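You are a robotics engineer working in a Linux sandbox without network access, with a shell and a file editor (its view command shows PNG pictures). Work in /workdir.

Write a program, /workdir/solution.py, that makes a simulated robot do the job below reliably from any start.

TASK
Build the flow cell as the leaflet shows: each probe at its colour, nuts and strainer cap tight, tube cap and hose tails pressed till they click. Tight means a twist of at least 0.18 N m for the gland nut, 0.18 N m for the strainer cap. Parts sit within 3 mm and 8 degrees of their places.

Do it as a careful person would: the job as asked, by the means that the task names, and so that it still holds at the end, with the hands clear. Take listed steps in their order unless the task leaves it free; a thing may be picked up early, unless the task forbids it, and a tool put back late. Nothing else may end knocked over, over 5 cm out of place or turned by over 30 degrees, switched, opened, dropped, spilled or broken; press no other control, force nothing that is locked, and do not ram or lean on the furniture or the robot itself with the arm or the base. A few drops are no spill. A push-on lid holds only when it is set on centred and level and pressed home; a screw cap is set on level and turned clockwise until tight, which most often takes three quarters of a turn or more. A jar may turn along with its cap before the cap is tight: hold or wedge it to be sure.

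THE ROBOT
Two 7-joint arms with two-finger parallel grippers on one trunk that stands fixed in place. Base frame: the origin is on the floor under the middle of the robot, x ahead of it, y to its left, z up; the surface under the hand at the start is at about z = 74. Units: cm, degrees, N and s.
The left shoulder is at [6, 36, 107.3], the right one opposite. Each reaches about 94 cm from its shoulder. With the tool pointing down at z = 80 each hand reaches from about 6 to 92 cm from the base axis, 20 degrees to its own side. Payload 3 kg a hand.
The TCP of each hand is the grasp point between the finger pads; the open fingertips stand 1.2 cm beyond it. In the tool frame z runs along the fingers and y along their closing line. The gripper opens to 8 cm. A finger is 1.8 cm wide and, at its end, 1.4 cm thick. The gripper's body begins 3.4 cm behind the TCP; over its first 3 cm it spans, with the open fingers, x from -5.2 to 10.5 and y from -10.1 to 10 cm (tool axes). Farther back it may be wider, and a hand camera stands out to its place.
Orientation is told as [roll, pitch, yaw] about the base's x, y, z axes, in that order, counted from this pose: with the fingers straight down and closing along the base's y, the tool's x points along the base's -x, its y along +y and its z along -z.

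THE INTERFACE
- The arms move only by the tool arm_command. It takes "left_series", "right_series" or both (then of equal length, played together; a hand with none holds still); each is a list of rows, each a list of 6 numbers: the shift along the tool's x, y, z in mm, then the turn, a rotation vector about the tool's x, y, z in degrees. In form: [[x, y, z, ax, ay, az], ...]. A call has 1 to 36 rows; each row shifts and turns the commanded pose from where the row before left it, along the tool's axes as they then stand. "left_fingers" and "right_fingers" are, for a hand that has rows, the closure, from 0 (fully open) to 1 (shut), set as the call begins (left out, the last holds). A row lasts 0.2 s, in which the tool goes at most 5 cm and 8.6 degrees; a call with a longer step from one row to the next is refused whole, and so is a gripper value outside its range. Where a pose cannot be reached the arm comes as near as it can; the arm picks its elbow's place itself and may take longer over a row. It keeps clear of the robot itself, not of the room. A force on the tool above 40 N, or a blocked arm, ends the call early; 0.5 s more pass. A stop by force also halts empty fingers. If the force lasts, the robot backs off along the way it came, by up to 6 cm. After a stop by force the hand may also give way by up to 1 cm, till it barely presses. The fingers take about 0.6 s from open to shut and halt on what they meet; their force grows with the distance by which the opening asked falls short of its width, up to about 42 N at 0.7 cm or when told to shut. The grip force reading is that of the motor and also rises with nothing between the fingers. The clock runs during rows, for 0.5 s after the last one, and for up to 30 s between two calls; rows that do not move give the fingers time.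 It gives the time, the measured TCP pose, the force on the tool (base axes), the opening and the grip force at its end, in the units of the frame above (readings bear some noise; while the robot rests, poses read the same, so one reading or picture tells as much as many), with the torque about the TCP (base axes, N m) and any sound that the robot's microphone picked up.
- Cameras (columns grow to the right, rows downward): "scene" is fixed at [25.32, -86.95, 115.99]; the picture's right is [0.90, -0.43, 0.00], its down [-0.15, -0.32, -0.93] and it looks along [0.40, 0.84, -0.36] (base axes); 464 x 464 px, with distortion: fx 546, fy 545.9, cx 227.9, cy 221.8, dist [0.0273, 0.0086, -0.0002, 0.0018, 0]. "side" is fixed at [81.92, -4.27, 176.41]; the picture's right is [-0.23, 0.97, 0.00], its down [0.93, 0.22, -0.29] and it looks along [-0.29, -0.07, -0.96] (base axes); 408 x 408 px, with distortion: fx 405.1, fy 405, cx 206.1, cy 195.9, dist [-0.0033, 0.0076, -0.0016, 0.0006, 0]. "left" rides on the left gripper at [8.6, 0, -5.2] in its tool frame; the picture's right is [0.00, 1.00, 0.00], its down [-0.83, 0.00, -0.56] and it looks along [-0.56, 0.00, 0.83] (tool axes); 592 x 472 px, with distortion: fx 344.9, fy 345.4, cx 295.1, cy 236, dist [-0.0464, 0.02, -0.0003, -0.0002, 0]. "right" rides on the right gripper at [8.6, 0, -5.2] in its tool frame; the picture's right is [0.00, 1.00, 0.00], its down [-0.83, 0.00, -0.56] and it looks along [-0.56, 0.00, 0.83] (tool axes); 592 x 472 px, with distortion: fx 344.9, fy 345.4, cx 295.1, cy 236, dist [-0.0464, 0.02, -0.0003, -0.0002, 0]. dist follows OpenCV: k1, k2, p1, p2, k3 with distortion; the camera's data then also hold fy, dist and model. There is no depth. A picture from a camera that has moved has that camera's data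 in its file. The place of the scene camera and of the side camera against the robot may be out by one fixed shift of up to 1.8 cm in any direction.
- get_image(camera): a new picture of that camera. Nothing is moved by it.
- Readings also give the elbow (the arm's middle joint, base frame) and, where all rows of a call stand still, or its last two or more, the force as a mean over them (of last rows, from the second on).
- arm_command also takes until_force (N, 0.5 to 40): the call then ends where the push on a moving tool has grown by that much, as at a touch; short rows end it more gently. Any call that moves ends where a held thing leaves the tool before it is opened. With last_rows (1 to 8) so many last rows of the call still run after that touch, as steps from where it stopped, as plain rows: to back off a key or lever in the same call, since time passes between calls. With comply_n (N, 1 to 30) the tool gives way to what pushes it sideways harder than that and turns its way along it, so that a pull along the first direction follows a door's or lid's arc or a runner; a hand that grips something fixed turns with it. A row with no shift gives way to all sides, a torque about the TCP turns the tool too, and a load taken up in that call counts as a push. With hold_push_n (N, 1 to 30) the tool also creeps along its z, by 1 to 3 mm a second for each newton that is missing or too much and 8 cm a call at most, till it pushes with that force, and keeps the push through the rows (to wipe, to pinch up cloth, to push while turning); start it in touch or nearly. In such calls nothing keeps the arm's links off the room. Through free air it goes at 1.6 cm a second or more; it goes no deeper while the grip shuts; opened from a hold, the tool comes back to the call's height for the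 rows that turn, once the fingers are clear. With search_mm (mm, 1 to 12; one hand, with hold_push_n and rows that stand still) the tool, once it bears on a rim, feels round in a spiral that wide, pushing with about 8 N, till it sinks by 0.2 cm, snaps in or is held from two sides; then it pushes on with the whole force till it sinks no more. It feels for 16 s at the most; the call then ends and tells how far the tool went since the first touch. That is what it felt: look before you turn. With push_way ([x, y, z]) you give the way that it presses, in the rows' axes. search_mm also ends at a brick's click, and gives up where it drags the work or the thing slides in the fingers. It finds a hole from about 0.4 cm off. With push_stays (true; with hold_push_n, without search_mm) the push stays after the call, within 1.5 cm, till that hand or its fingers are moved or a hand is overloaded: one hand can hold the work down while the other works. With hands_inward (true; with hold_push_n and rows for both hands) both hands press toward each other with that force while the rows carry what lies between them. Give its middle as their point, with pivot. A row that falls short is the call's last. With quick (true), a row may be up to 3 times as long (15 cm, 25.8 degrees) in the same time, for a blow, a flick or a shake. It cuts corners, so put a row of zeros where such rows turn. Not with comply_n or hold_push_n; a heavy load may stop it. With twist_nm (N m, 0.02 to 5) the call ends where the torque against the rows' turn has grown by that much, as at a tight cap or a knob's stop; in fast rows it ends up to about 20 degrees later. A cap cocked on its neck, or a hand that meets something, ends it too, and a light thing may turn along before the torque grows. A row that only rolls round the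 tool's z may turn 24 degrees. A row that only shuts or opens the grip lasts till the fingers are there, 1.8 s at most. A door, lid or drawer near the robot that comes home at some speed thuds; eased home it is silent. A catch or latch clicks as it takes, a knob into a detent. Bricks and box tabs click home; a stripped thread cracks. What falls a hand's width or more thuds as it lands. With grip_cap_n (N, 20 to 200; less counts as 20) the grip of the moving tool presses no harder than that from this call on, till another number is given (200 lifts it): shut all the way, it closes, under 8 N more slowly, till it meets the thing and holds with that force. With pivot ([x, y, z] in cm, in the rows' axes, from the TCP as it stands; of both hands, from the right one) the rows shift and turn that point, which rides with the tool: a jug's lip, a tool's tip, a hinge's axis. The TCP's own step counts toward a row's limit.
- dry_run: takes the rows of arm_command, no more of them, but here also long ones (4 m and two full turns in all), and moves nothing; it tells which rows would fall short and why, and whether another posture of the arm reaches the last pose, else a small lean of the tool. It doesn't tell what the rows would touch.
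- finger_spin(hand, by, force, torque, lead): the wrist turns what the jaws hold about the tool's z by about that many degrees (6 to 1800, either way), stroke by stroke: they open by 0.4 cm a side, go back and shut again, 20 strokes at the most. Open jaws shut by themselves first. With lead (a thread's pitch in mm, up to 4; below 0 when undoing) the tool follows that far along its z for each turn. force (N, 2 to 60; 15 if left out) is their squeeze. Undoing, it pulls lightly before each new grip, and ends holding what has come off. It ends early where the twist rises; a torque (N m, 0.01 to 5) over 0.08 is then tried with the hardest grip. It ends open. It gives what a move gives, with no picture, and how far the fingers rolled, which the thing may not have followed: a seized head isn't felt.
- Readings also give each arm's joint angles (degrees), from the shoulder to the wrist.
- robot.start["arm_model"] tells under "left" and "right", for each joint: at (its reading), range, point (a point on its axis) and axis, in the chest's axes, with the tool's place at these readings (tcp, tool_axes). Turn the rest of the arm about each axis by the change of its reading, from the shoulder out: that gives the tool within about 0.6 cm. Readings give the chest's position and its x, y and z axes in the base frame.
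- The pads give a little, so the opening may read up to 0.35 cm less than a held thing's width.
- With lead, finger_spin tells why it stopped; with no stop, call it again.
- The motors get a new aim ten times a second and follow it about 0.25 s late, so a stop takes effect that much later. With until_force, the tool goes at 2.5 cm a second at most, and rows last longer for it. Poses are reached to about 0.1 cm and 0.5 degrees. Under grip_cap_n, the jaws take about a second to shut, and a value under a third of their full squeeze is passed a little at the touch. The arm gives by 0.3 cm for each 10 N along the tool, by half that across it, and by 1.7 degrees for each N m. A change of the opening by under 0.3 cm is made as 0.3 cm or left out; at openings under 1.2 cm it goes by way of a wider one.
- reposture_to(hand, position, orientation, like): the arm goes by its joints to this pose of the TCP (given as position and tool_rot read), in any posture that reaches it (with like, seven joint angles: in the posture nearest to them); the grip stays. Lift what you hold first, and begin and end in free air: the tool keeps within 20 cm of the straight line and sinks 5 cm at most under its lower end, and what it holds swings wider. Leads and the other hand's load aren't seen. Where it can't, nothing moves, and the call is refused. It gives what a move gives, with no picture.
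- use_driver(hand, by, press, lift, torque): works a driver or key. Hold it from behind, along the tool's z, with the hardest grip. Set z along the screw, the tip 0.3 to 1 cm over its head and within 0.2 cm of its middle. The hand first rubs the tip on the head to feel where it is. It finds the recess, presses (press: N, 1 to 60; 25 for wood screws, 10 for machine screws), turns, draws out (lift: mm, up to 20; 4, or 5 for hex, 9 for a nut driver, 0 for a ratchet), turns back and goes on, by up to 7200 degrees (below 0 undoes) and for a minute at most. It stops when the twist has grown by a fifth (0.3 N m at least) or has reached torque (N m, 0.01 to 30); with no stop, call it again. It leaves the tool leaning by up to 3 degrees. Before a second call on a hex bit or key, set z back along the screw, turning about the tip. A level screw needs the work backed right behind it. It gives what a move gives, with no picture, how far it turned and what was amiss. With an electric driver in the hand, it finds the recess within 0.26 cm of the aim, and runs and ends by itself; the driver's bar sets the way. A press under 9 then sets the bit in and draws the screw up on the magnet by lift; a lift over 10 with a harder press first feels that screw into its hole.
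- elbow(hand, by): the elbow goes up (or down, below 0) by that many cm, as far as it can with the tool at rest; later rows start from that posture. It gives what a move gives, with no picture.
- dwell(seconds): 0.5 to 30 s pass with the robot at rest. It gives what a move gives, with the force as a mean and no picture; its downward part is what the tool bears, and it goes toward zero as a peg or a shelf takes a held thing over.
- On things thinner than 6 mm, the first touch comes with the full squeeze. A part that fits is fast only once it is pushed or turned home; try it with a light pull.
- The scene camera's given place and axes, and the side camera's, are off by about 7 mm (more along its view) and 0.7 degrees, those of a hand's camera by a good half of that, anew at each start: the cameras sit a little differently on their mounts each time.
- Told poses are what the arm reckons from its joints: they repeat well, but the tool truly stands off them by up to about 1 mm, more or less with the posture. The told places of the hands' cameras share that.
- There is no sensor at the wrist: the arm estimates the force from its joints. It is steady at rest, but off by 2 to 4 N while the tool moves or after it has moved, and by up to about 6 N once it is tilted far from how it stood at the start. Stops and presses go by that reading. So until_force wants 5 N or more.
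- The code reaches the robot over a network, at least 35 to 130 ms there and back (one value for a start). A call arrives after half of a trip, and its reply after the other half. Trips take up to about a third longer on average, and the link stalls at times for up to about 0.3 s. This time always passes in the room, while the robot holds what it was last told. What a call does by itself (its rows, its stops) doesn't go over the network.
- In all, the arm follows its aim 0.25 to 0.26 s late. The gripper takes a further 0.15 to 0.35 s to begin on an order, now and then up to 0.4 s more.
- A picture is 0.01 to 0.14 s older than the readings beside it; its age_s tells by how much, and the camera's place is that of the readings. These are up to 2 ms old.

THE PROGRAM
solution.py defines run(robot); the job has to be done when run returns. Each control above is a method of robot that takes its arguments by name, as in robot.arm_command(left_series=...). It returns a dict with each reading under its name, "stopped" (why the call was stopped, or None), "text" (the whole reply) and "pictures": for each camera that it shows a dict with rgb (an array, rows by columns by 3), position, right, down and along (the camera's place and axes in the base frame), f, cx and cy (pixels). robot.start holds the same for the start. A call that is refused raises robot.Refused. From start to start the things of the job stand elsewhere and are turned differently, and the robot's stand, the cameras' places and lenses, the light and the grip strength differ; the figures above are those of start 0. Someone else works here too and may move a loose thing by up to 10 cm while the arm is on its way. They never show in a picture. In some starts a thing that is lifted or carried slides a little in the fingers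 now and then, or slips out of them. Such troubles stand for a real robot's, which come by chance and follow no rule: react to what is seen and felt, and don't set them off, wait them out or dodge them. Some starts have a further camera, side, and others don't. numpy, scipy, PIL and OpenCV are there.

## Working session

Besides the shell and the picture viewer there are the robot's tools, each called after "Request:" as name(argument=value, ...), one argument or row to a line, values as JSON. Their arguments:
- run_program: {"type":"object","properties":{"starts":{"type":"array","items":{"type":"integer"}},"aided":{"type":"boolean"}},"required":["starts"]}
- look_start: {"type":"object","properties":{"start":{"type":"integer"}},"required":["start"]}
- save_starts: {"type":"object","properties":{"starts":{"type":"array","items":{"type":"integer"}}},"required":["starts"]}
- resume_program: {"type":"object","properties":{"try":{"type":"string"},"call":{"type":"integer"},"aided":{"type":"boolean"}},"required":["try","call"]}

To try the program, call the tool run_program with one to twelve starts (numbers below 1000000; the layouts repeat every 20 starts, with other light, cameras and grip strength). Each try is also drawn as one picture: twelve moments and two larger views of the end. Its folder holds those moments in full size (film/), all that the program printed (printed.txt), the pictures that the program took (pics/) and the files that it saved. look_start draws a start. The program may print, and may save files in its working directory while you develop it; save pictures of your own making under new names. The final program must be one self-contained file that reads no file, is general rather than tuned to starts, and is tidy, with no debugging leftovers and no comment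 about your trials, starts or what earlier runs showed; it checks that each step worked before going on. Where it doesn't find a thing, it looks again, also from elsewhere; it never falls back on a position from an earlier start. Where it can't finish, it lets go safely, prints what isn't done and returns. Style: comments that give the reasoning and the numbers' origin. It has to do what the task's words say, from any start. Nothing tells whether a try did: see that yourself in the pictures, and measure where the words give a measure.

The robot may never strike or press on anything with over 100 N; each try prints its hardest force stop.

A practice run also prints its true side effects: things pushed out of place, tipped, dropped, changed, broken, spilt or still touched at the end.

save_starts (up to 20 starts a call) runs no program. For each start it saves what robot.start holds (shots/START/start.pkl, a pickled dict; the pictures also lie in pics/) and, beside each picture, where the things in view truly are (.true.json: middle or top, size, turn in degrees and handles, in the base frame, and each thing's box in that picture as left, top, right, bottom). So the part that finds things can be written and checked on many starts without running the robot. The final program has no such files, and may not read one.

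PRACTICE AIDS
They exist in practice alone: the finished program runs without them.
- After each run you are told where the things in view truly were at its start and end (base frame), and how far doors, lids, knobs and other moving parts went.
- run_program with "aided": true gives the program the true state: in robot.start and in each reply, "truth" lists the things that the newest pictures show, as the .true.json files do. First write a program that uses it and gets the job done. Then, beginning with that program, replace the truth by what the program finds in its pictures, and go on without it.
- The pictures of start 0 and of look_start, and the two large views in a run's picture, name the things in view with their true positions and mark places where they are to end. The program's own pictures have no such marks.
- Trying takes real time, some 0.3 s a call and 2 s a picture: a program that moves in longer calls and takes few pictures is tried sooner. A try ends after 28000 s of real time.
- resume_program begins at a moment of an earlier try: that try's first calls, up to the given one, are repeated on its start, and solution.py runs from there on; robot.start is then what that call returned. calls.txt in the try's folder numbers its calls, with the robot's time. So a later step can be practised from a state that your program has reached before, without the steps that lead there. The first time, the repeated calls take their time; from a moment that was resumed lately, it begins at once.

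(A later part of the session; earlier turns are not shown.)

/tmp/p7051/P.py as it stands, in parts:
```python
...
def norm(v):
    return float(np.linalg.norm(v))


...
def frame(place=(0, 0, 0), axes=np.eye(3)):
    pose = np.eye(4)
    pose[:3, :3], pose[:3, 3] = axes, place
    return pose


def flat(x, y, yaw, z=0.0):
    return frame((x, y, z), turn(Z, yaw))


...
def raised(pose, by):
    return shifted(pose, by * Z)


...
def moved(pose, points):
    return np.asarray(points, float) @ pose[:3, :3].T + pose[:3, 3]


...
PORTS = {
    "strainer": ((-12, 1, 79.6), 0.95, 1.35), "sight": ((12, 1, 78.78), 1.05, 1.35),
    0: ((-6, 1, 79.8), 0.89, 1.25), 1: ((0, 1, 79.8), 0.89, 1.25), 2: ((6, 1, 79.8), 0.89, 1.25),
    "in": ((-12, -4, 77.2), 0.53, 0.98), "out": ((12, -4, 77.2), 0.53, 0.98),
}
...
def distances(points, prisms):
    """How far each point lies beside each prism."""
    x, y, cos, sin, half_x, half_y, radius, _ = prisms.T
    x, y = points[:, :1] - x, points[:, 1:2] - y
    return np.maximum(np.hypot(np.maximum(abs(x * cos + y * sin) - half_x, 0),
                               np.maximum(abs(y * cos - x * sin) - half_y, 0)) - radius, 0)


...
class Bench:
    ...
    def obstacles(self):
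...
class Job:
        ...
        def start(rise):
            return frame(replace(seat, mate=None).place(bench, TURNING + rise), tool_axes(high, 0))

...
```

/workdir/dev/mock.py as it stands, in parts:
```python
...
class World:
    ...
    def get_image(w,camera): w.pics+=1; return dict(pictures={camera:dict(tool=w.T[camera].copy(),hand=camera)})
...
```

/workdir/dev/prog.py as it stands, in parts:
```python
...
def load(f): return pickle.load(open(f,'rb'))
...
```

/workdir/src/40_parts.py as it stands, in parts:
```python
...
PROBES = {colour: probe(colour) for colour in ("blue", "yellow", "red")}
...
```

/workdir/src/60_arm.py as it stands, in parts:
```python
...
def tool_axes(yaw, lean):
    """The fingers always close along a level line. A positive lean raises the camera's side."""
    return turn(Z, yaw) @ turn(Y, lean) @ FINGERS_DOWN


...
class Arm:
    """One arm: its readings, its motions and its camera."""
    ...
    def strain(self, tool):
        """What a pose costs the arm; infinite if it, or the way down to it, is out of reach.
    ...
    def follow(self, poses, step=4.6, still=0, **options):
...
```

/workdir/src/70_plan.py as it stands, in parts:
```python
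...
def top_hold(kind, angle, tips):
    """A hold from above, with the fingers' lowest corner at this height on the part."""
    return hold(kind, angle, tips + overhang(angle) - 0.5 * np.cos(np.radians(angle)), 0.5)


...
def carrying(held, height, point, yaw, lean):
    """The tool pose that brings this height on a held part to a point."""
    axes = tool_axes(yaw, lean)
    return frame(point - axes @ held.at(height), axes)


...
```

```bash
cd /workdir; cat dev/drops.py; cat dev/falls.py; cat dev/build.sh; python3 - <<'EOF'
import pickle,glob
d=pickle.load(open('data/20/start.pk','rb'))
for t in d['truth']: print(t)
EOF
ls runs/018_start203 | grep -v look; cat dev/tt.py
```

```text
# ---- dev only: injected drops, armed at each grip
_rng = None; _armed = {}; _cnt = Counter(); _S['seat'] = None; _S['force_drag'] = None
for _n in 'drag check_mate'.split(): _wrap(Job, _n, True)
_grip = Arm.grip
def _grip2(s, held):
    _grip(s, held); seat = _S['seat']; _armed.pop(s.name, None)
    if _rng.random() < (0.75, 0.3, 0.1, 0)[min(3, _cnt[seat])]:
        _armed[s.name] = (str(_rng.choice(['lift', 'transit', 'descent'], p=[.42, .48, .10])), _rng.uniform(.25, 1))
Arm.grip = _grip2
_send = Arm.send
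def _send2(s, rows, gap=None, **o):
    job = _S['job']
    if s.held and s.name in _armed and 'until_force' not in o and gap is None and not all(a.held for a in job.arms):
        phase, u = _armed[s.name]; d = s.aim[:3, 3] - s.pose[:3, 3]
        now = 'transit' if norm(d[:2]) > 6 else 'lift' if d[2] > 4 and norm(d[:2]) < 2 else 'descent' if d[2] < -3 and norm(d[:2]) < 2 else None
        if now == phase:
            del _armed[s.name]; _cnt[_S['seat']] += 1
            moving = [r for r in rows if any(r)]; k = max(0, int(u * len(moving)) - 2); held, s.held = s.held, None
            if k: _send(s, moving[:k])
            _send(s, moving[k:k + 2], gap=s.gap + 1.0); _send(s, [[0] * 6] * 2, gap=0)
            s.aim = s.pose; _log('## DROP', held.kind.name, phase, round(u, 2), s.aim[:3, 3]); print('## DROP', held.kind.name, phase, s.aim[:3, 3].round(1), 't', round(_S['t']))
            _S['force_drag'] = _rng.choice(['behind', 'top', None], p=[.05, .07, .88])
            s.held = held; raise s.slip()
    return _send(s, rows, gap, **o)
Arm.send = _send2
_caf = Job.choose_and_fetch
def _caf2(s, seat):
    mode, _S['force_drag'] = _S['force_drag'], None
    parts = [p for p in s.bench.loose if p.kind is seat.kind and (p.lying or p.kind.stubby) and p.middle[2] < 77.5]
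    if mode and parts:
        pl = s.planner(seat); t = pl.touching
        if mode == 'top': pl.touching = lambda point, *a: t(point, *a) if norm((point - parts[-1].middle)[:2]) < 1 else Move()
        move = pl.dragging(parts[-1])
        if move.arm:
            print('## FORCED DRAG', mode, parts[-1].kind.name, parts[-1].middle.round(1), '->', move.part.middle.round(1)); _log('## FORCED DRAG', mode, _d(parts[-1]), _d(move.part))
            return s.drag(move)
    return _caf(s, seat)
Job.choose_and_fetch = _caf2
def _tighten(s, seat): seat.done = True
Job.tighten = _tighten
_run3 = run
def run(robot):
    global _rng
    _rng = np.random.default_rng(int(abs(np.array(robot.start['pictures']['scene']['rgb'], float).sum())))
    _run3(robot)
_gone = set()
_cm = Job.check_mate
def _cm2(s, view, seat):
    if seat.mate not in _gone: _cm(s, view, seat)
Job.check_mate = _cm2
def _adv3(s, seat):
    if _S['t'] > 2300: raise Lost('dev time limit')
    if _S['seat'] is not seat: _log('## SEAT', seat); _S['t0'] = _S['t']; _S['seat'] = seat; print('## SEAT', seat, 't', round(_S['t']))
    try:
        if _S['t'] - _S['t0'] > 260 + 90 * _cnt[seat]: raise Lost('seat time limit')
        return _adv(s, seat)
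    except Lost as e:
        print('## GIVEN UP', seat, e); _log('## GIVEN UP', seat, e); _gone.add(seat); s.doubts.clear()
        for a in s.arms:
            if a.held: s.attempt('x', s.put_down, a)
        s.bench.fitted[seat] = seat.expected(s.bench); seat.done = True
        for q in s.seats:
            if q.mate is seat and seat.kind is TUBE: q.done = True; s.bench.fitted[q] = q.expected(s.bench)
Job.advance = _adv3
import glob,re,pickle,numpy as np
NM={'seal':'seal','probe':'probe','nut':'nut','screen':'screen','strainer cap':'strainer cap','sight tube':'sight tube','float':'float','tube cap':'tube cap','hose tail':'hose tail'}
import sys
for f in sorted(glob.glob(f'/workdir/runs/{sys.argv[1]}*/log.txt')):
    run=f.split('/')[3]; L=open(f).read().split('\n'); ns=sorted(int(g[-7:-3]) for g in glob.glob(f'/workdir/runs/{run}/look*.pk'))
    for i,l in enumerate(L):
        m=re.match(r"\s*(\d+)\s+([\d.]+)\s+([lr]) (\d+) (\{.*\})?\s*\[([^\]]*)\]",l)
        if m: pos=np.array(m[6].split(),float); n=int(m[1])
        if '!!' in l and 'slipped out' in l:
            name=re.search(r"the ([a-z ]*) slipped",l)[1]; key=[k for k in NM if k in name][0]
            before=[]; 
            for k in [k for k in ns if k<n]:
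                before+=[np.array(t['centre']) for t in pickle.load(open(f'/workdir/runs/{run}/look{k:04d}.pk','rb'))['truth'] if key in t['name'] and 'holder' not in t['name']]
            out=None
            for k in [k for k in ns if k>n][2:20]:
                T=[t for t in pickle.load(open(f'/workdir/runs/{run}/look{k:04d}.pk','rb'))['truth'] if key in t['name'] and 'holder' not in t['name'] and min([np.linalg.norm(np.array(t['centre'])-b) for b in before]+[9])>.4]
                if T: out=min(T,key=lambda t:np.linalg.norm(np.array(t['centre'])-pos)); break
            print(run[-3:],n,name.ljust(13),(L[i-1].split('DROP')[1].split(name)[1].split()[0] if 'DROP' in L[i-1] else 'REAL').ljust(8),pos.round(0),out and (k,out['centre'],out['tilt'],round(float(np.linalg.norm((np.array(out['centre'])-pos)[:2])),1)))
#!/bin/bash
cd /workdir; cat src/*.py > solution.py; [ -n "$1" ] && cat dev/$1.py >> solution.py; python3 -m py_compile solution.py && wc -l solution.py
{'name': 'flow cell block', 'centre': [61.1, -15.4, 76.9], 'size': [29.0, 12.0, 5.8], 'yaw': -176.0, 'tilt': 0, 'foot_top_z': [74.0, 79.8]}
{'name': 'probe seal', 'centre': [73.4, 14.3, 74.8], 'size': [1.7, 1.7, 1.6], 'yaw': -16.0, 'tilt': 0, 'foot_top_z': [74.0, 75.6]}
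{'name': 'acidity probe', 'centre': [68.1, 23.0, 78.9], 'size': [2.0, 2.0, 8.9], 'yaw': -90.0, 'tilt': 0, 'foot_top_z': [74.5, 83.4]}
{'name': 'probe seal', 'centre': [73.3, 20.2, 74.8], 'size': [1.7, 1.7, 1.6], 'yaw': -6.0, 'tilt': 0, 'foot_top_z': [74.0, 75.6]}
{'name': 'oxygen probe', 'centre': [68.1, 16.0, 78.9], 'size': [2.0, 2.0, 8.9], 'yaw': -90.0, 'tilt': 0, 'foot_top_z': [74.5, 83.4]}
{'name': 'probe seal', 'centre': [50.1, 14.3, 74.8], 'size': [1.7, 1.7, 1.6], 'yaw': -169.0, 'tilt': 0, 'foot_top_z': [74.0, 75.6]}
{'name': 'conductivity probe', 'centre': [68.1, 30.0, 78.9], 'size': [2.0, 2.0, 8.9], 'yaw': -90.0, 'tilt': 0, 'foot_top_z': [74.5, 83.4]}
{'name': 'strainer screen', 'centre': [56.8, -46.7, 77.2], 'size': [1.8, 1.8, 5.4], 'yaw': -89.0, 'tilt': 0, 'foot_top_z': [74.5, 79.9]}
{'name': 'sight tube', 'centre': [70.0, -39.7, 79.3], 'size': [2.0, 2.0, 9.6], 'yaw': -100.0, 'tilt': 0, 'foot_top_z': [74.5, 84.1]}
{'name': 'meter float', 'centre': [62.7, -41.8, 75.4], 'size': [1.1, 1.1, 1.8], 'yaw': 70.0, 'tilt': 0, 'foot_top_z': [74.5, 76.3]}
{'name': 'gland nut', 'centre': [53.4, 24.8, 75.8], 'size': [3.2, 3.2, 2.6], 'yaw': -176.0, 'tilt': 0, 'foot_top_z': [74.5, 77.1]}
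{'name': 'gland nut', 'centre': [61.5, 23.0, 75.8], 'size': [3.2, 3.2, 2.6], 'yaw': -90.0, 'tilt': 0, 'foot_top_z': [74.5, 77.1]}
{'name': 'gland nut', 'centre': [61.5, 16.0, 75.8], 'size': [3.2, 3.2, 2.6], 'yaw': -90.0, 'tilt': 0, 'foot_top_z': [74.5, 77.1]}
{'name': 'strainer cap', 'centre': [64.4, -34.1, 76.1], 'size': [3.4, 3.4, 3.2], 'yaw': -100.0, 'tilt': 0, 'foot_top_z': [74.5, 77.7]}
{'name': 'tube cap', 'centre': [66.7, -47.7, 75.2], 'size': [2.7, 2.7, 1.5], 'yaw': 179.0, 'tilt': 0, 'foot_top_z': [74.5, 76.0]}
{'name': 'hose tail', 'centre': [57.5, -27.5, 75.4], 'size': [1.8, 1.8, 4.4], 'yaw': -160.0, 'tilt': 96, 'foot_top_z': [74.0, 76.8]}
calls.txt
film
film.png
log.txt
pics
printed.txt
solution.py
import sys,glob,pickle,numpy as np
# tt.py run name : the true place of things with this name, whenever it changes
run,name=sys.argv[1],sys.argv[2]
last={}
for f in sorted(glob.glob(f'/workdir/runs/{run}/look*.pk')):
    d=pickle.load(open(f,'rb'))
    T=d['truth'] or []
    if isinstance(T,dict): T=[t for v in T.values() for t in (v if isinstance(v,list) else [v])]
    for t in T:
        if name in t['name']:
            p=np.array(t.get('centre',t.get('top')))
            if t['name'] not in last or np.linalg.norm(p-last[t['name']])>.25:
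                print(f[-7:-3],t['name'],t['centre'],'yaw',t.get('yaw'),'tilt',t.get('tilt'),t.get('foot_top_z')); last[t['name']]=p
```

```bash
cd /workdir; python3 dev/falls.py 01 2>&1 | grep "probe\|tube  \|screen"
```

```text
(no output)
```

View /workdir/runs/018_start203/film.png

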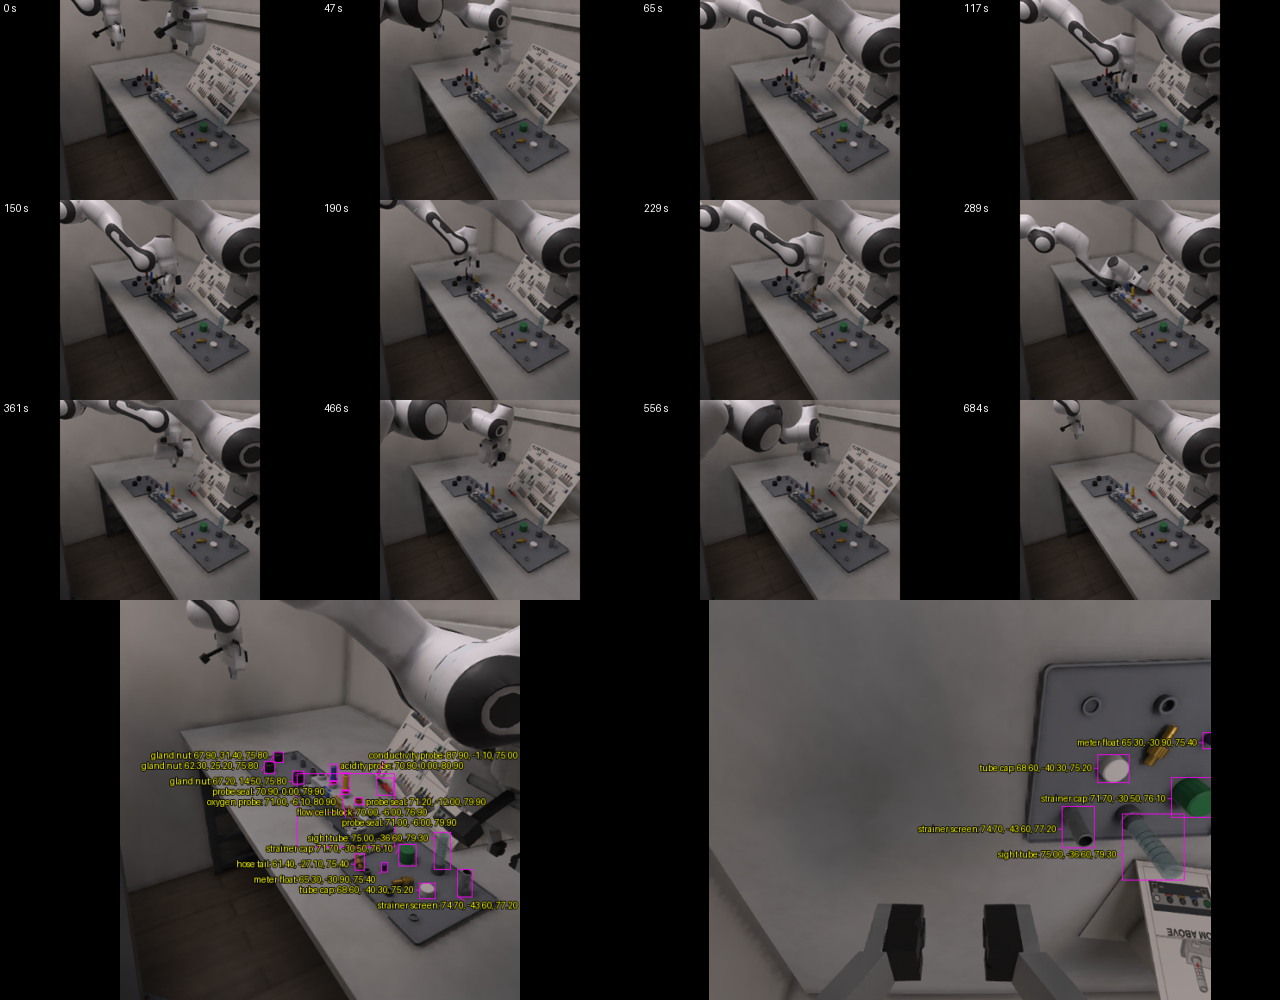

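```bash
cd /workdir; cat > dev/fall.py <<'EOF'


# ---- dev only: where does a probe end that is let go while being carried?
COND = "A"
def run(robot):
    import json
    T = robot.start["truth"]; readings = dict(robot.start); arm = Arm(robot, "left", readings)
    blk = next(t for t in T if "block" in t["name"]); block = flat(*blk["centre"][:2], blk["yaw"])
    probes = sorted((t for t in T if t["name"].endswith("probe")), key=lambda t: t["centre"][1])
    rng = np.random.default_rng(int(abs(blk["yaw"]) * 10 + abs(blk["centre"][1]) * 1000) + SEED)
    ports = rng.permutation(3); out = []
    for t, port in zip(probes, ports):
        u = rng.uniform(0.15, 1.0); kind = PROBES["red"]; held = top_hold(kind, 0, kind.tips)
        foot = np.array([*t["centre"][:2], 74.5]); goal = moved(block, PORTS[int(port)][0])
        tool = carrying(held, 0, foot, 0, 0)
        if arm.strain(tool) == np.inf: continue
        arm.follow([frame((*arm.aim[:2, 3], max(94, arm.aim[2, 3])), tool[:3, :3]), raised(tool, 8)], gap=2.8, still=2)
        arm.follow([tool], 2.5, still=1); arm.follow([], still=1, gap=0)
        if arm.gap < 1: arm.follow([raised(tool, 12)], gap=2.8); continue
        step = {"A": 4.6, "B": 4.6, "C": 2.0, "D": 2.0, "E": 2.0}[COND]
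        n = int(norm((goal - foot)[:2]) / step) + 1
        prisms = Bench(block).obstacles()
        def height(p):
            if COND in "AE": return 87.3
            if COND in "BC": return 82.0
            return float(np.clip(82.0 - (distances(p[None], prisms[1:]).min() - 1), 78.3, 82.0))
        way = [carrying(held, 0, np.append(p[:2], height(p)), 0, 0) for p in np.linspace(foot, goal, n + 1)]
        arm.follow([raised(tool, 2.5), way[0]], 2.5, still=1)
        k = int(np.clip(round(u * n - 2 ), 0, n - 1))
        if k: arm.follow(way[1:k + 1], 5)
        slipped = arm.gap < 1
        arm.follow(way[k + 1:k + 5], 5, gap=2.6, still=4)
        out.append(dict(name=t["name"], at=way[min(n, k + 2)][:3, 3].round(1).tolist(), u=round(u, 2), slipped=bool(slipped)))
    arm.follow([frame((*arm.aim[:2, 3], 100), arm.aim[:3, :3]), frame((52, 10, 108), tool_axes(0, 15))], gap=8)
    robot.dwell(seconds=6)
    seen = {}
    for cam in ("scene", "left"):
        seen.update({t["name"]: t for t in robot.get_image(camera=cam)["truth"]})
    for o in out:
        o["end"] = seen.get(o["name"], {}).get("centre"); o["yaw"] = seen.get(o["name"], {}).get("yaw"); o["cond"] = COND; o["block"] = [*blk["centre"][:2], blk["yaw"]]
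        print(o["name"][:4], o["at"], o["end"])
    json.dump(out, open("fall.json", "w"))
SEED = 0
EOF
dev/build.sh fall
```

```text
2433 solution.py
```

Request:
run_program(
  starts=[1000,1001,1002,1003,1004,1005,1006,1007],
  aided=true,
)

```text
start 1000: the program ran to its end; ended at 40 s after 21 calls; force stops 0; side effects: none; picture: runs/019_start1000/film.png
truly, at the start (base frame, cm): flow cell block middle [61.1, -15.4, 76.9], turned -176.0 degrees; probe seal middle [73.4, 14.3, 74.8], turned -16.0 degrees; acidity probe middle [68.1, 23.0, 78.9], turned -90.0 degrees; probe seal middle [73.3, 20.2, 74.8], turned -6.0 degrees; oxygen probe middle [68.1, 16.0, 78.9], turned -90.0 degrees; probe seal middle [50.1, 14.3, 74.8], turned -169.0 degrees; conductivity probe middle [68.1, 30.0, 78.9], turned -90.0 degrees; strainer screen middle [56.8, -46.7, 77.2], turned -89.0 degrees; sight tube middle [70.0, -39.7, 79.3], turned -100.0 degrees; meter float middle [62.7, -41.8, 75.4], turned 70.0 degrees; gland nut middle [53.4, 24.8, 75.8], turned -176.0 degrees; gland nut middle [61.5, 23.0, 75.8], turned -90.0 degrees; gland nut middle [61.5, 16.0, 75.8], turned -90.0 degrees; strainer cap middle [64.4, -34.1, 76.1], turned -100.0 degrees; tube cap middle [66.7, -47.7, 75.2], turned 179.0 degrees; hose tail middle [57.5, -27.5, 75.4], turned -160.0 degrees
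truly, at the end (base frame, cm): flow cell block middle [61.1, -15.4, 76.9], turned -176.0 degrees; probe seal middle [73.4, 14.3, 74.8], turned -16.0 degrees; acidity probe middle [62.1, 13.9, 75.5], turned -41.0 degrees; probe seal middle [73.3, 20.2, 74.8], turned -6.0 degrees; oxygen probe middle [53.4, 0.8, 75.0], turned 179.0 degrees; probe seal middle [50.1, 14.3, 74.8], turned -169.0 degrees; conductivity probe middle [68.1, 13.5, 75.5], turned -128.0 degrees; strainer screen middle [56.8, -46.7, 77.2], turned -89.0 degrees; sight tube middle [70.0, -39.7, 79.3], turned -100.0 degrees; meter float middle [62.7, -41.8, 75.4], turned 70.0 degrees; gland nut middle [53.4, 24.8, 75.8], turned -176.0 degrees; gland nut middle [61.5, 23.0, 75.8], turned -90.0 degrees; gland nut middle [61.2, 16.3, 75.8], turned -89.0 degrees; strainer cap middle [64.4, -34.1, 76.1], turned -100.0 degrees; tube cap middle [66.7, -47.7, 75.2], turned 179.0 degrees; hose tail middle [57.5, -27.5, 75.4], turned -160.0 degrees
oxyg [67.4, -6.8, 94.3] [53.4, 0.8, 75.0]
acid [65.5, 15.0, 94.3] [62.1, 13.9, 75.5]
cond [66.2, 17.3, 94.3] [68.1, 13.5, 75.5]

start 1001: the program ran to its end; ended at 41 s after 22 calls; force stops 0; side effects: fc probe0 on the floor; picture: runs/019_start1001/film.png
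truly, at the start (base frame, cm): flow cell block middle [65.9, 3.2, 76.9], turned 79.0 degrees; probe seal middle [49.3, 45.8, 74.8], turned 51.0 degrees; acidity probe middle [69.0, 33.0, 78.9], turned -87.0 degrees; probe seal middle [53.4, 37.6, 75.3], turned -151.0 degrees; oxygen probe middle [69.4, 26.0, 78.9], turned -87.0 degrees; probe seal middle [56.2, 25.4, 75.3], turned -87.0 degrees; conductivity probe middle [68.7, 40.0, 78.9], turned -87.0 degrees; strainer screen middle [72.1, -31.6, 77.2], turned 103.0 degrees; sight tube middle [70.5, -26.7, 79.3], turned -86.0 degrees; meter float middle [62.4, -35.7, 75.4], turned -178.0 degrees; gland nut middle [59.1, 41.4, 75.8], turned 98.0 degrees; gland nut middle [62.4, 32.7, 75.8], turned -87.0 degrees; gland nut middle [61.0, 25.0, 75.8], turned 77.0 degrees; strainer cap middle [60.7, -19.6, 76.1], turned 167.0 degrees; tube cap middle [60.1, -27.5, 75.2], turned -174.0 degrees; hose tail middle [55.3, -16.8, 75.5], turned -133.0 degrees
truly, at the end (base frame, cm): flow cell block middle [65.9, 3.2, 76.9], turned 79.0 degrees; probe seal middle [49.3, 45.8, 74.8], turned 51.0 degrees; acidity probe middle [38.3, -4.0, 1.0], turned -162.0 degrees; probe seal middle [53.4, 37.6, 75.3], turned -151.0 degrees; oxygen probe middle [78.2, 9.0, 75.0], turned -179.0 degrees; probe seal middle [56.2, 25.4, 75.3], turned -87.0 degrees; conductivity probe middle [48.3, 38.0, 75.0], turned 15.0 degrees; strainer screen middle [72.1, -31.6, 77.2], turned 103.0 degrees; sight tube middle [70.5, -26.7, 79.3], turned -86.0 degrees; meter float middle [62.4, -35.7, 75.4], turned -178.0 degrees; gland nut middle [59.1, 41.4, 75.8], turned 98.0 degrees; gland nut middle [62.4, 32.7, 75.8], turned -87.0 degrees; gland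 nut middle [61.0, 25.0, 75.8], turned 77.0 degrees; strainer cap middle [60.7, -19.6, 76.1], turned 167.0 degrees; tube cap middle [60.1, -27.5, 75.2], turned -174.0 degrees; hose tail middle [55.3, -16.8, 75.5], turned -133.0 degrees
oxyg [67.2, 14.7, 94.3] [78.2, 9.0, 75.0]
acid [66.1, 9.3, 94.3] [38.3, -4.0, 1.0]
cond [65.3, 10.3, 94.3] [48.3, 38.0, 75.0]

start 1002: the program ran to its end; ended at 41 s after 21 calls; force stops 0; side effects: none; picture: runs/019_start1002/film.png
truly, at the start (base frame, cm): flow cell block middle [57.7, -5.5, 76.9], turned 171.0 degrees; probe seal middle [56.4, 19.1, 75.3], turned -65.0 degrees; acidity probe middle [67.2, 22.0, 78.9], turned -89.0 degrees; probe seal middle [56.4, 36.4, 74.8], turned 155.0 degrees; oxygen probe middle [67.3, 15.0, 78.9], turned -89.0 degrees; probe seal middle [51.3, 19.0, 75.3], turned 88.0 degrees; conductivity probe middle [67.1, 29.0, 78.9], turned -89.0 degrees; strainer screen middle [68.9, -35.1, 77.2], turned 12.0 degrees; sight tube middle [68.4, -39.2, 79.3], turned -86.0 degrees; meter float middle [57.3, -38.7, 75.4], turned -111.0 degrees; gland nut middle [61.7, 31.5, 75.8], turned -73.0 degrees; gland nut middle [60.6, 21.9, 75.8], turned -89.0 degrees; gland nut middle [61.9, 16.8, 75.8], turned -18.0 degrees; strainer cap middle [60.0, -33.1, 76.1], turned -50.0 degrees; tube cap middle [60.5, -44.7, 75.2], turned -163.0 degrees; hose tail middle [55.0, -24.5, 74.9], turned -85.0 degrees
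truly, at the end (base frame, cm): flow cell block middle [57.7, -5.5, 76.9], turned 171.0 degrees; probe seal middle [56.2, 19.6, 75.3], turned -64.0 degrees; acidity probe middle [58.6, 18.8, 75.5], turned -70.0 degrees; probe seal middle [56.4, 36.4, 74.8], turned 155.0 degrees; oxygen probe middle [51.7, 2.7, 75.0], turned 75.0 degrees; probe seal middle [51.3, 19.0, 75.3], turned 88.0 degrees; conductivity probe middle [67.4, 17.9, 75.5], turned 145.0 degrees; strainer screen middle [68.9, -35.1, 77.2], turned 12.0 degrees; sight tube middle [68.4, -39.2, 79.3], turned -86.0 degrees; meter float middle [57.3, -38.7, 75.4], turned -111.0 degrees; gland nut middle [61.7, 31.5, 75.8], turned -73.0 degrees; gland nut middle [60.6, 21.9, 75.8], turned -89.0 degrees; gland nut middle [61.5, 16.2, 75.8], turned -32.0 degrees; strainer cap middle [60.0, -33.1, 76.1], turned -50.0 degrees; tube cap middle [60.5, -44.7, 75.2], turned -163.0 degrees; hose tail middle [55.0, -24.5, 74.9], turned -85.0 degrees
oxyg [56.8, 1.3, 94.3] [51.7, 2.7, 75.0]
acid [66.1, 13.6, 94.3] [58.6, 18.8, 75.5]
cond [62.3, 11.3, 94.3] [67.4, 17.9, 75.5]

start 1003: the program ran to its end; ended at 44 s after 22 calls; force stops 0; side effects: none; picture: runs/019_start1003/film.png
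truly, at the start (base frame, cm): flow cell block middle [70.0, -6.0, 76.9], turned -89.0 degrees; probe seal middle [68.7, 22.4, 75.3], turned -117.0 degrees; acidity probe middle [73.1, 23.0, 78.9], turned -90.0 degrees; probe seal middle [57.4, 36.2, 74.8], turned 26.0 degrees; oxygen probe middle [73.1, 16.0, 78.9], turned -90.0 degrees; probe seal middle [72.9, 36.4, 74.8], turned 141.0 degrees; conductivity probe middle [73.1, 30.0, 78.9], turned -90.0 degrees; strainer screen middle [74.7, -43.6, 77.2], turned -14.0 degrees; sight tube middle [75.0, -36.6, 79.3], turned -88.0 degrees; meter float middle [65.3, -31.0, 75.4], turned 23.0 degrees; gland nut middle [67.9, 31.4, 75.8], turned 73.0 degrees; gland nut middle [62.3, 25.2, 75.8], turned -19.0 degrees; gland nut middle [67.2, 14.5, 75.8], turned 144.0 degrees; strainer cap middle [71.7, -30.5, 76.1], turned 145.0 degrees; tube cap middle [68.6, -40.4, 75.2], turned -88.0 degrees; hose tail middle [61.4, -27.1, 75.4], turned 177.0 degrees
truly, at the end (base frame, cm): flow cell block middle [70.0, -6.0, 76.9], turned -89.0 degrees; probe seal middle [68.7, 22.4, 75.3], turned -117.0 degrees; acidity probe middle [79.8, -7.3, 75.0], turned -134.0 degrees; probe seal middle [57.4, 36.2, 74.8], turned 26.0 degrees; oxygen probe middle [87.3, -4.3, 75.0], turned -21.0 degrees; probe seal middle [72.9, 36.4, 74.8], turned 141.0 degrees; conductivity probe middle [82.6, -3.4, 75.0], turned -75.0 degrees; strainer screen middle [74.7, -43.6, 77.2], turned -14.0 degrees; sight tube middle [75.0, -36.6, 79.3], turned -88.0 degrees; meter float middle [65.3, -31.0, 75.4], turned 23.0 degrees; gland nut middle [67.9, 31.4, 75.8], turned 73.0 degrees; gland nut middle [62.3, 25.2, 75.8], turned -18.0 degrees;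 gland nut middle [67.2, 14.5, 75.8], turned 144.0 degrees; strainer cap middle [71.7, -30.5, 76.1], turned 145.0 degrees; tube cap middle [68.6, -40.4, 75.2], turned -88.0 degrees; hose tail middle [61.4, -27.1, 75.4], turned 177.0 degrees
oxyg [71.4, 4.0, 94.3] [87.3, -4.3, 75.0]
acid [71.9, 1.1, 94.3] [79.8, -7.3, 75.0]
cond [71.0, -6.0, 94.3] [82.6, -3.4, 75.0]

start 1004: the program ran to its end; ended at 42 s after 21 calls; force stops 0; side effects: none; picture: runs/019_start1004/film.png
truly, at the start (base frame, cm): flow cell block middle [66.2, -5.9, 76.9], turned -89.0 degrees; probe seal middle [54.7, 10.1, 74.8], turned 148.0 degrees; acidity probe middle [73.1, 23.0, 78.9], turned -90.0 degrees; probe seal middle [75.0, 8.3, 74.8], turned 172.0 degrees; oxygen probe middle [73.1, 16.0, 78.9], turned -90.0 degrees; probe seal middle [74.0, 26.3, 75.3], turned -172.0 degrees; conductivity probe middle [73.1, 30.0, 78.9], turned -90.0 degrees; strainer screen middle [60.5, -47.0, 77.2], turned -140.0 degrees; sight tube middle [70.8, -38.7, 79.3], turned -95.0 degrees; meter float middle [57.6, -32.3, 75.4], turned -163.0 degrees; gland nut middle [66.5, 30.0, 75.8], turned -90.0 degrees; gland nut middle [66.5, 23.0, 75.8], turned -90.0 degrees; gland nut middle [65.2, 13.2, 75.8], turned -113.0 degrees; strainer cap middle [62.3, -31.3, 76.1], turned -176.0 degrees; tube cap middle [66.0, -38.9, 75.2], turned -82.0 degrees; hose tail middle [56.7, -23.8, 74.9], turned 176.0 degrees
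truly, at the end (base frame, cm): flow cell block middle [66.2, -5.9, 76.9], turned -89.0 degrees; probe seal middle [54.7, 10.1, 74.8], turned 148.0 degrees; acidity probe middle [57.5, 0.7, 75.5], turned 83.0 degrees; probe seal middle [82.0, 7.7, 74.9], turned -6.0 degrees; oxygen probe middle [77.9, 6.5, 75.0], turned -138.0 degrees; probe seal middle [74.0, 26.3, 75.3], turned -172.0 degrees; conductivity probe middle [77.7, 1.1, 75.0], turned -142.0 degrees; strainer screen middle [60.5, -47.0, 77.2], turned -140.0 degrees; sight tube middle [70.8, -38.7, 79.3], turned -95.0 degrees; meter float middle [57.6, -32.3, 75.4], turned -163.0 degrees; gland nut middle [66.5, 30.0, 75.8], turned -90.0 degrees; gland nut middle [66.5, 23.0, 75.8], turned -90.0 degrees; gland nut middle [65.2, 13.2, 75.8], turned -113.0 degrees; strainer cap middle [62.3, -31.3, 76.1], turned -176.0 degrees; tube cap middle [66.0, -38.9, 75.2], turned -82.0 degrees; hose tail middle [56.7, -23.8, 74.9], turned 176.0 degrees
oxyg [70.7, 7.2, 94.3] [77.9, 6.5, 75.0]
acid [67.1, 0.1, 94.3] [57.5, 0.7, 75.5]
cond [69.0, 0.7, 94.3] [77.7, 1.1, 75.0]

start 1005: the program ran to its end; ended at 44 s after 22 calls; force stops 1, the hardest at 53 N; side effects: none; picture: runs/019_start1005/film.png
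truly, at the start (base frame, cm): flow cell block middle [57.0, -4.6, 76.9], turned 32.0 degrees; probe seal middle [50.0, 24.2, 74.8], turned 25.0 degrees; acidity probe middle [68.1, 28.0, 78.9], turned -90.0 degrees; probe seal middle [73.2, 27.8, 74.8], turned 40.0 degrees; oxygen probe middle [68.1, 21.0, 78.9], turned -90.0 degrees; probe seal middle [73.2, 15.9, 74.8], turned -91.0 degrees; conductivity probe middle [68.1, 35.0, 78.9], turned -90.0 degrees; strainer screen middle [66.5, -40.5, 77.2], turned -137.0 degrees; sight tube middle [65.6, -32.2, 79.3], turned -88.0 degrees; meter float middle [60.6, -43.4, 75.4], turned 179.0 degrees; gland nut middle [53.5, 43.3, 75.3], turned -46.0 degrees; gland nut middle [61.5, 30.0, 75.8], turned -172.0 degrees; gland nut middle [63.6, 21.3, 75.8], turned 134.0 degrees; strainer cap middle [59.8, -24.6, 76.1], turned -129.0 degrees; tube cap middle [59.1, -36.0, 75.2], turned -88.0 degrees; hose tail middle [52.1, -22.8, 75.4], turned -57.0 degrees
truly, at the end (base frame, cm): flow cell block middle [57.0, -4.6, 76.9], turned 32.0 degrees; probe seal middle [50.0, 24.2, 74.8], turned 25.0 degrees; acidity probe middle [42.1, 12.6, 75.0], turned 149.0 degrees; probe seal middle [73.2, 27.8, 74.8], turned 40.0 degrees; oxygen probe middle [53.7, -19.2, 75.0], turned 87.0 degrees; probe seal middle [73.2, 15.9, 74.8], turned -91.0 degrees; conductivity probe middle [50.0, 11.2, 75.0], turned 5.0 degrees; strainer screen middle [66.5, -40.5, 77.2], turned -137.0 degrees; sight tube middle [65.6, -32.2, 79.3], turned -88.0 degrees; meter float middle [60.6, -43.4, 75.4], turned 179.0 degrees; gland nut middle [53.5, 43.3, 75.3], turned -46.0 degrees; gland nut middle [61.5, 30.2, 75.8], turned -172.0 degrees;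 gland nut middle [63.7, 21.5, 75.8], turned 134.0 degrees; strainer cap middle [59.8, -24.6, 76.1], turned -129.0 degrees; tube cap middle [59.1, -36.0, 75.2], turned -88.0 degrees; hose tail middle [52.1, -22.8, 75.4], turned -56.0 degrees
oxyg [56.5, -3.8, 94.3] [53.7, -19.2, 75.0]
acid [55.1, 0.8, 94.3] [42.1, 12.6, 75.0]
cond [64.0, 12.8, 94.3] [50.0, 11.2, 75.0]

start 1006: the program ran to its end; ended at 43 s after 22 calls; force stops 0; side effects: none; picture: runs/019_start1006/film.png
truly, at the start (base frame, cm): flow cell block middle [70.4, 3.0, 76.9], turned -90.0 degrees; probe seal middle [61.7, 23.7, 75.3], turned 125.0 degrees; acidity probe middle [73.1, 33.0, 78.9], turned -90.0 degrees; probe seal middle [59.5, 46.4, 74.8], turned 20.0 degrees; oxygen probe middle [73.1, 26.0, 78.9], turned -90.0 degrees; probe seal middle [61.9, 19.6, 74.8], turned -88.0 degrees; conductivity probe middle [73.1, 40.0, 78.9], turned -90.0 degrees; strainer screen middle [57.4, -16.4, 77.2], turned -46.0 degrees; sight tube middle [73.1, -27.0, 79.3], turned -90.0 degrees; meter float middle [73.2, -33.2, 75.4], turned 161.0 degrees; gland nut middle [66.5, 40.0, 75.8], turned -90.0 degrees; gland nut middle [68.8, 33.0, 75.8], turned -94.0 degrees; gland nut middle [66.5, 26.0, 75.8], turned -90.0 degrees; strainer cap middle [70.7, -20.4, 76.1], turned -105.0 degrees; tube cap middle [65.9, -27.0, 75.2], turned 84.0 degrees; hose tail middle [59.9, -20.0, 76.7], turned -90.0 degrees
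truly, at the end (base frame, cm): flow cell block middle [70.4, 3.0, 76.9], turned -90.0 degrees; probe seal middle [61.7, 23.7, 75.3], turned 125.0 degrees; acidity probe middle [80.0, 14.6, 75.0], turned -163.0 degrees; probe seal middle [59.5, 46.4, 74.8], turned 20.0 degrees; oxygen probe middle [79.7, -3.5, 75.0], turned -14.0 degrees; probe seal middle [61.9, 19.6, 74.8], turned -88.0 degrees; conductivity probe middle [73.1, 23.1, 75.6], turned -138.0 degrees; strainer screen middle [57.4, -16.4, 77.2], turned -46.0 degrees; sight tube middle [73.1, -27.0, 79.3], turned -90.0 degrees; meter float middle [73.2, -33.2, 75.4], turned 161.0 degrees; gland nut middle [66.5, 40.0, 75.8], turned -90.0 degrees; gland nut middle [68.8, 33.0, 75.8], turned -94.0 degrees; gland nut middle [66.5, 26.0, 75.8], turned -90.0 degrees; strainer cap middle [70.7, -20.4, 76.1], turned -105.0 degrees; tube cap middle [65.9, -27.0, 75.2], turned 84.0 degrees; hose tail middle [59.9, -20.0, 76.7], turned -90.0 degrees
oxyg [71.6, 1.1, 94.3] [79.7, -3.5, 75.0]
acid [71.7, 13.0, 94.3] [80.0, 14.6, 75.0]
cond [72.5, 27.7, 94.3] [73.1, 23.1, 75.6]

start 1007: the program ran to its end; ended at 38 s after 21 calls; force stops 0; side effects: none; picture: runs/019_start1007/film.png
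truly, at the start (base frame, cm): flow cell block middle [59.9, 6.8, 76.9], turned 170.0 degrees; probe seal middle [50.2, 25.6, 75.3], turned 158.0 degrees; acidity probe middle [66.3, 32.3, 78.9], turned -94.0 degrees; probe seal middle [73.3, 38.9, 74.8], turned 41.0 degrees; oxygen probe middle [65.8, 25.4, 78.9], turned -94.0 degrees; probe seal middle [55.6, 34.7, 75.3], turned -36.0 degrees; conductivity probe middle [66.9, 39.3, 78.9], turned -94.0 degrees; strainer screen middle [54.0, -26.4, 77.2], turned 103.0 degrees; sight tube middle [69.8, -24.0, 79.3], turned -94.0 degrees; meter float middle [63.8, -14.0, 75.4], turned -168.0 degrees; gland nut middle [60.3, 39.8, 75.8], turned -94.0 degrees; gland nut middle [59.7, 32.9, 75.8], turned -94.0 degrees; gland nut middle [60.7, 24.6, 75.8], turned 12.0 degrees; strainer cap middle [68.3, -18.8, 76.1], turned -52.0 degrees; tube cap middle [60.8, -26.5, 75.2], turned 179.0 degrees; hose tail middle [49.0, -16.0, 74.9], turned 164.0 degrees
truly, at the end (base frame, cm): flow cell block middle [59.9, 6.8, 76.9], turned 170.0 degrees; probe seal middle [50.2, 25.6, 75.3], turned 158.0 degrees; acidity probe middle [65.6, 15.3, 75.4], turned -53.0 degrees; probe seal middle [73.3, 38.9, 74.8], turned 41.0 degrees; oxygen probe middle [55.9, 9.3, 79.2], turned -101.0 degrees; probe seal middle [55.6, 34.7, 75.3], turned -36.0 degrees; conductivity probe middle [64.0, 23.0, 75.6], turned -34.0 degrees; strainer screen middle [54.0, -26.4, 77.2], turned 103.0 degrees; sight tube middle [69.8, -24.0, 79.3], turned -94.0 degrees; meter float middle [63.8, -14.0, 75.4], turned -168.0 degrees; gland nut middle [60.3, 39.8, 75.8], turned -94.0 degrees; gland nut middle [59.7, 32.9, 75.8], turned -94.0 degrees;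 gland nut middle [60.7, 24.6, 75.8], turned 12.0 degrees; strainer cap middle [68.3, -18.8, 76.1], turned -52.0 degrees; tube cap middle [60.8, -26.5, 75.2], turned 179.0 degrees; hose tail middle [49.0, -16.0, 74.9], turned 164.0 degrees
oxyg [53.8, 6.9, 94.3] [55.9, 9.3, 79.2]
acid [66.1, 23.1, 94.3] [65.6, 15.3, 75.4]
cond [63.3, 22.6, 94.3] [64.0, 23.0, 75.6]
```

```bash
cd /workdir; sed -i 's/^COND = "A"/COND = "D"/' dev/fall.py; dev/build.sh fall; cat > dev/fallsum.py <<'EOF'
import glob,json,numpy as np
R={}
for f in sorted(glob.glob('/workdir/runs/*/fall.json')):
    for o in json.load(open(f)): R.setdefault(o['cond'],[]).append(o)
for c,L in sorted(R.items()):
    d=np.array([np.linalg.norm(np.subtract(o['end'],o['at'])[:2]) if o['end'] and o['end'][2]>70 else 99 for o in L]); x=np.array([o['end'][0] if o['end'] else 0 for o in L])
    print(c,len(L),'median %.1f mean %.1f'%(np.median(d),np.minimum(d,35).mean()),'>12:',(d>12).sum(),'>18:',(d>18).sum(),'lost',(d==99).sum(),'x>79:',(x>79).sum(),'x>84:',(x>84).sum(),'x<46',((x<46)&(d<99)).sum()); print('  ',np.sort(d).round(0).astype(int))
EOF
python3 dev/fallsum.py
```

```text
2433 solution.py
A 24 median 9.2 mean 11.5 >12: 8 >18: 2 lost 1 x>79: 5 x>84: 1 x<46 1
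   [ 1  3  4  4  5  5  7  8  8  8  9  9  9 10 12 12 12 14 16 16 18 18 33 99]
```

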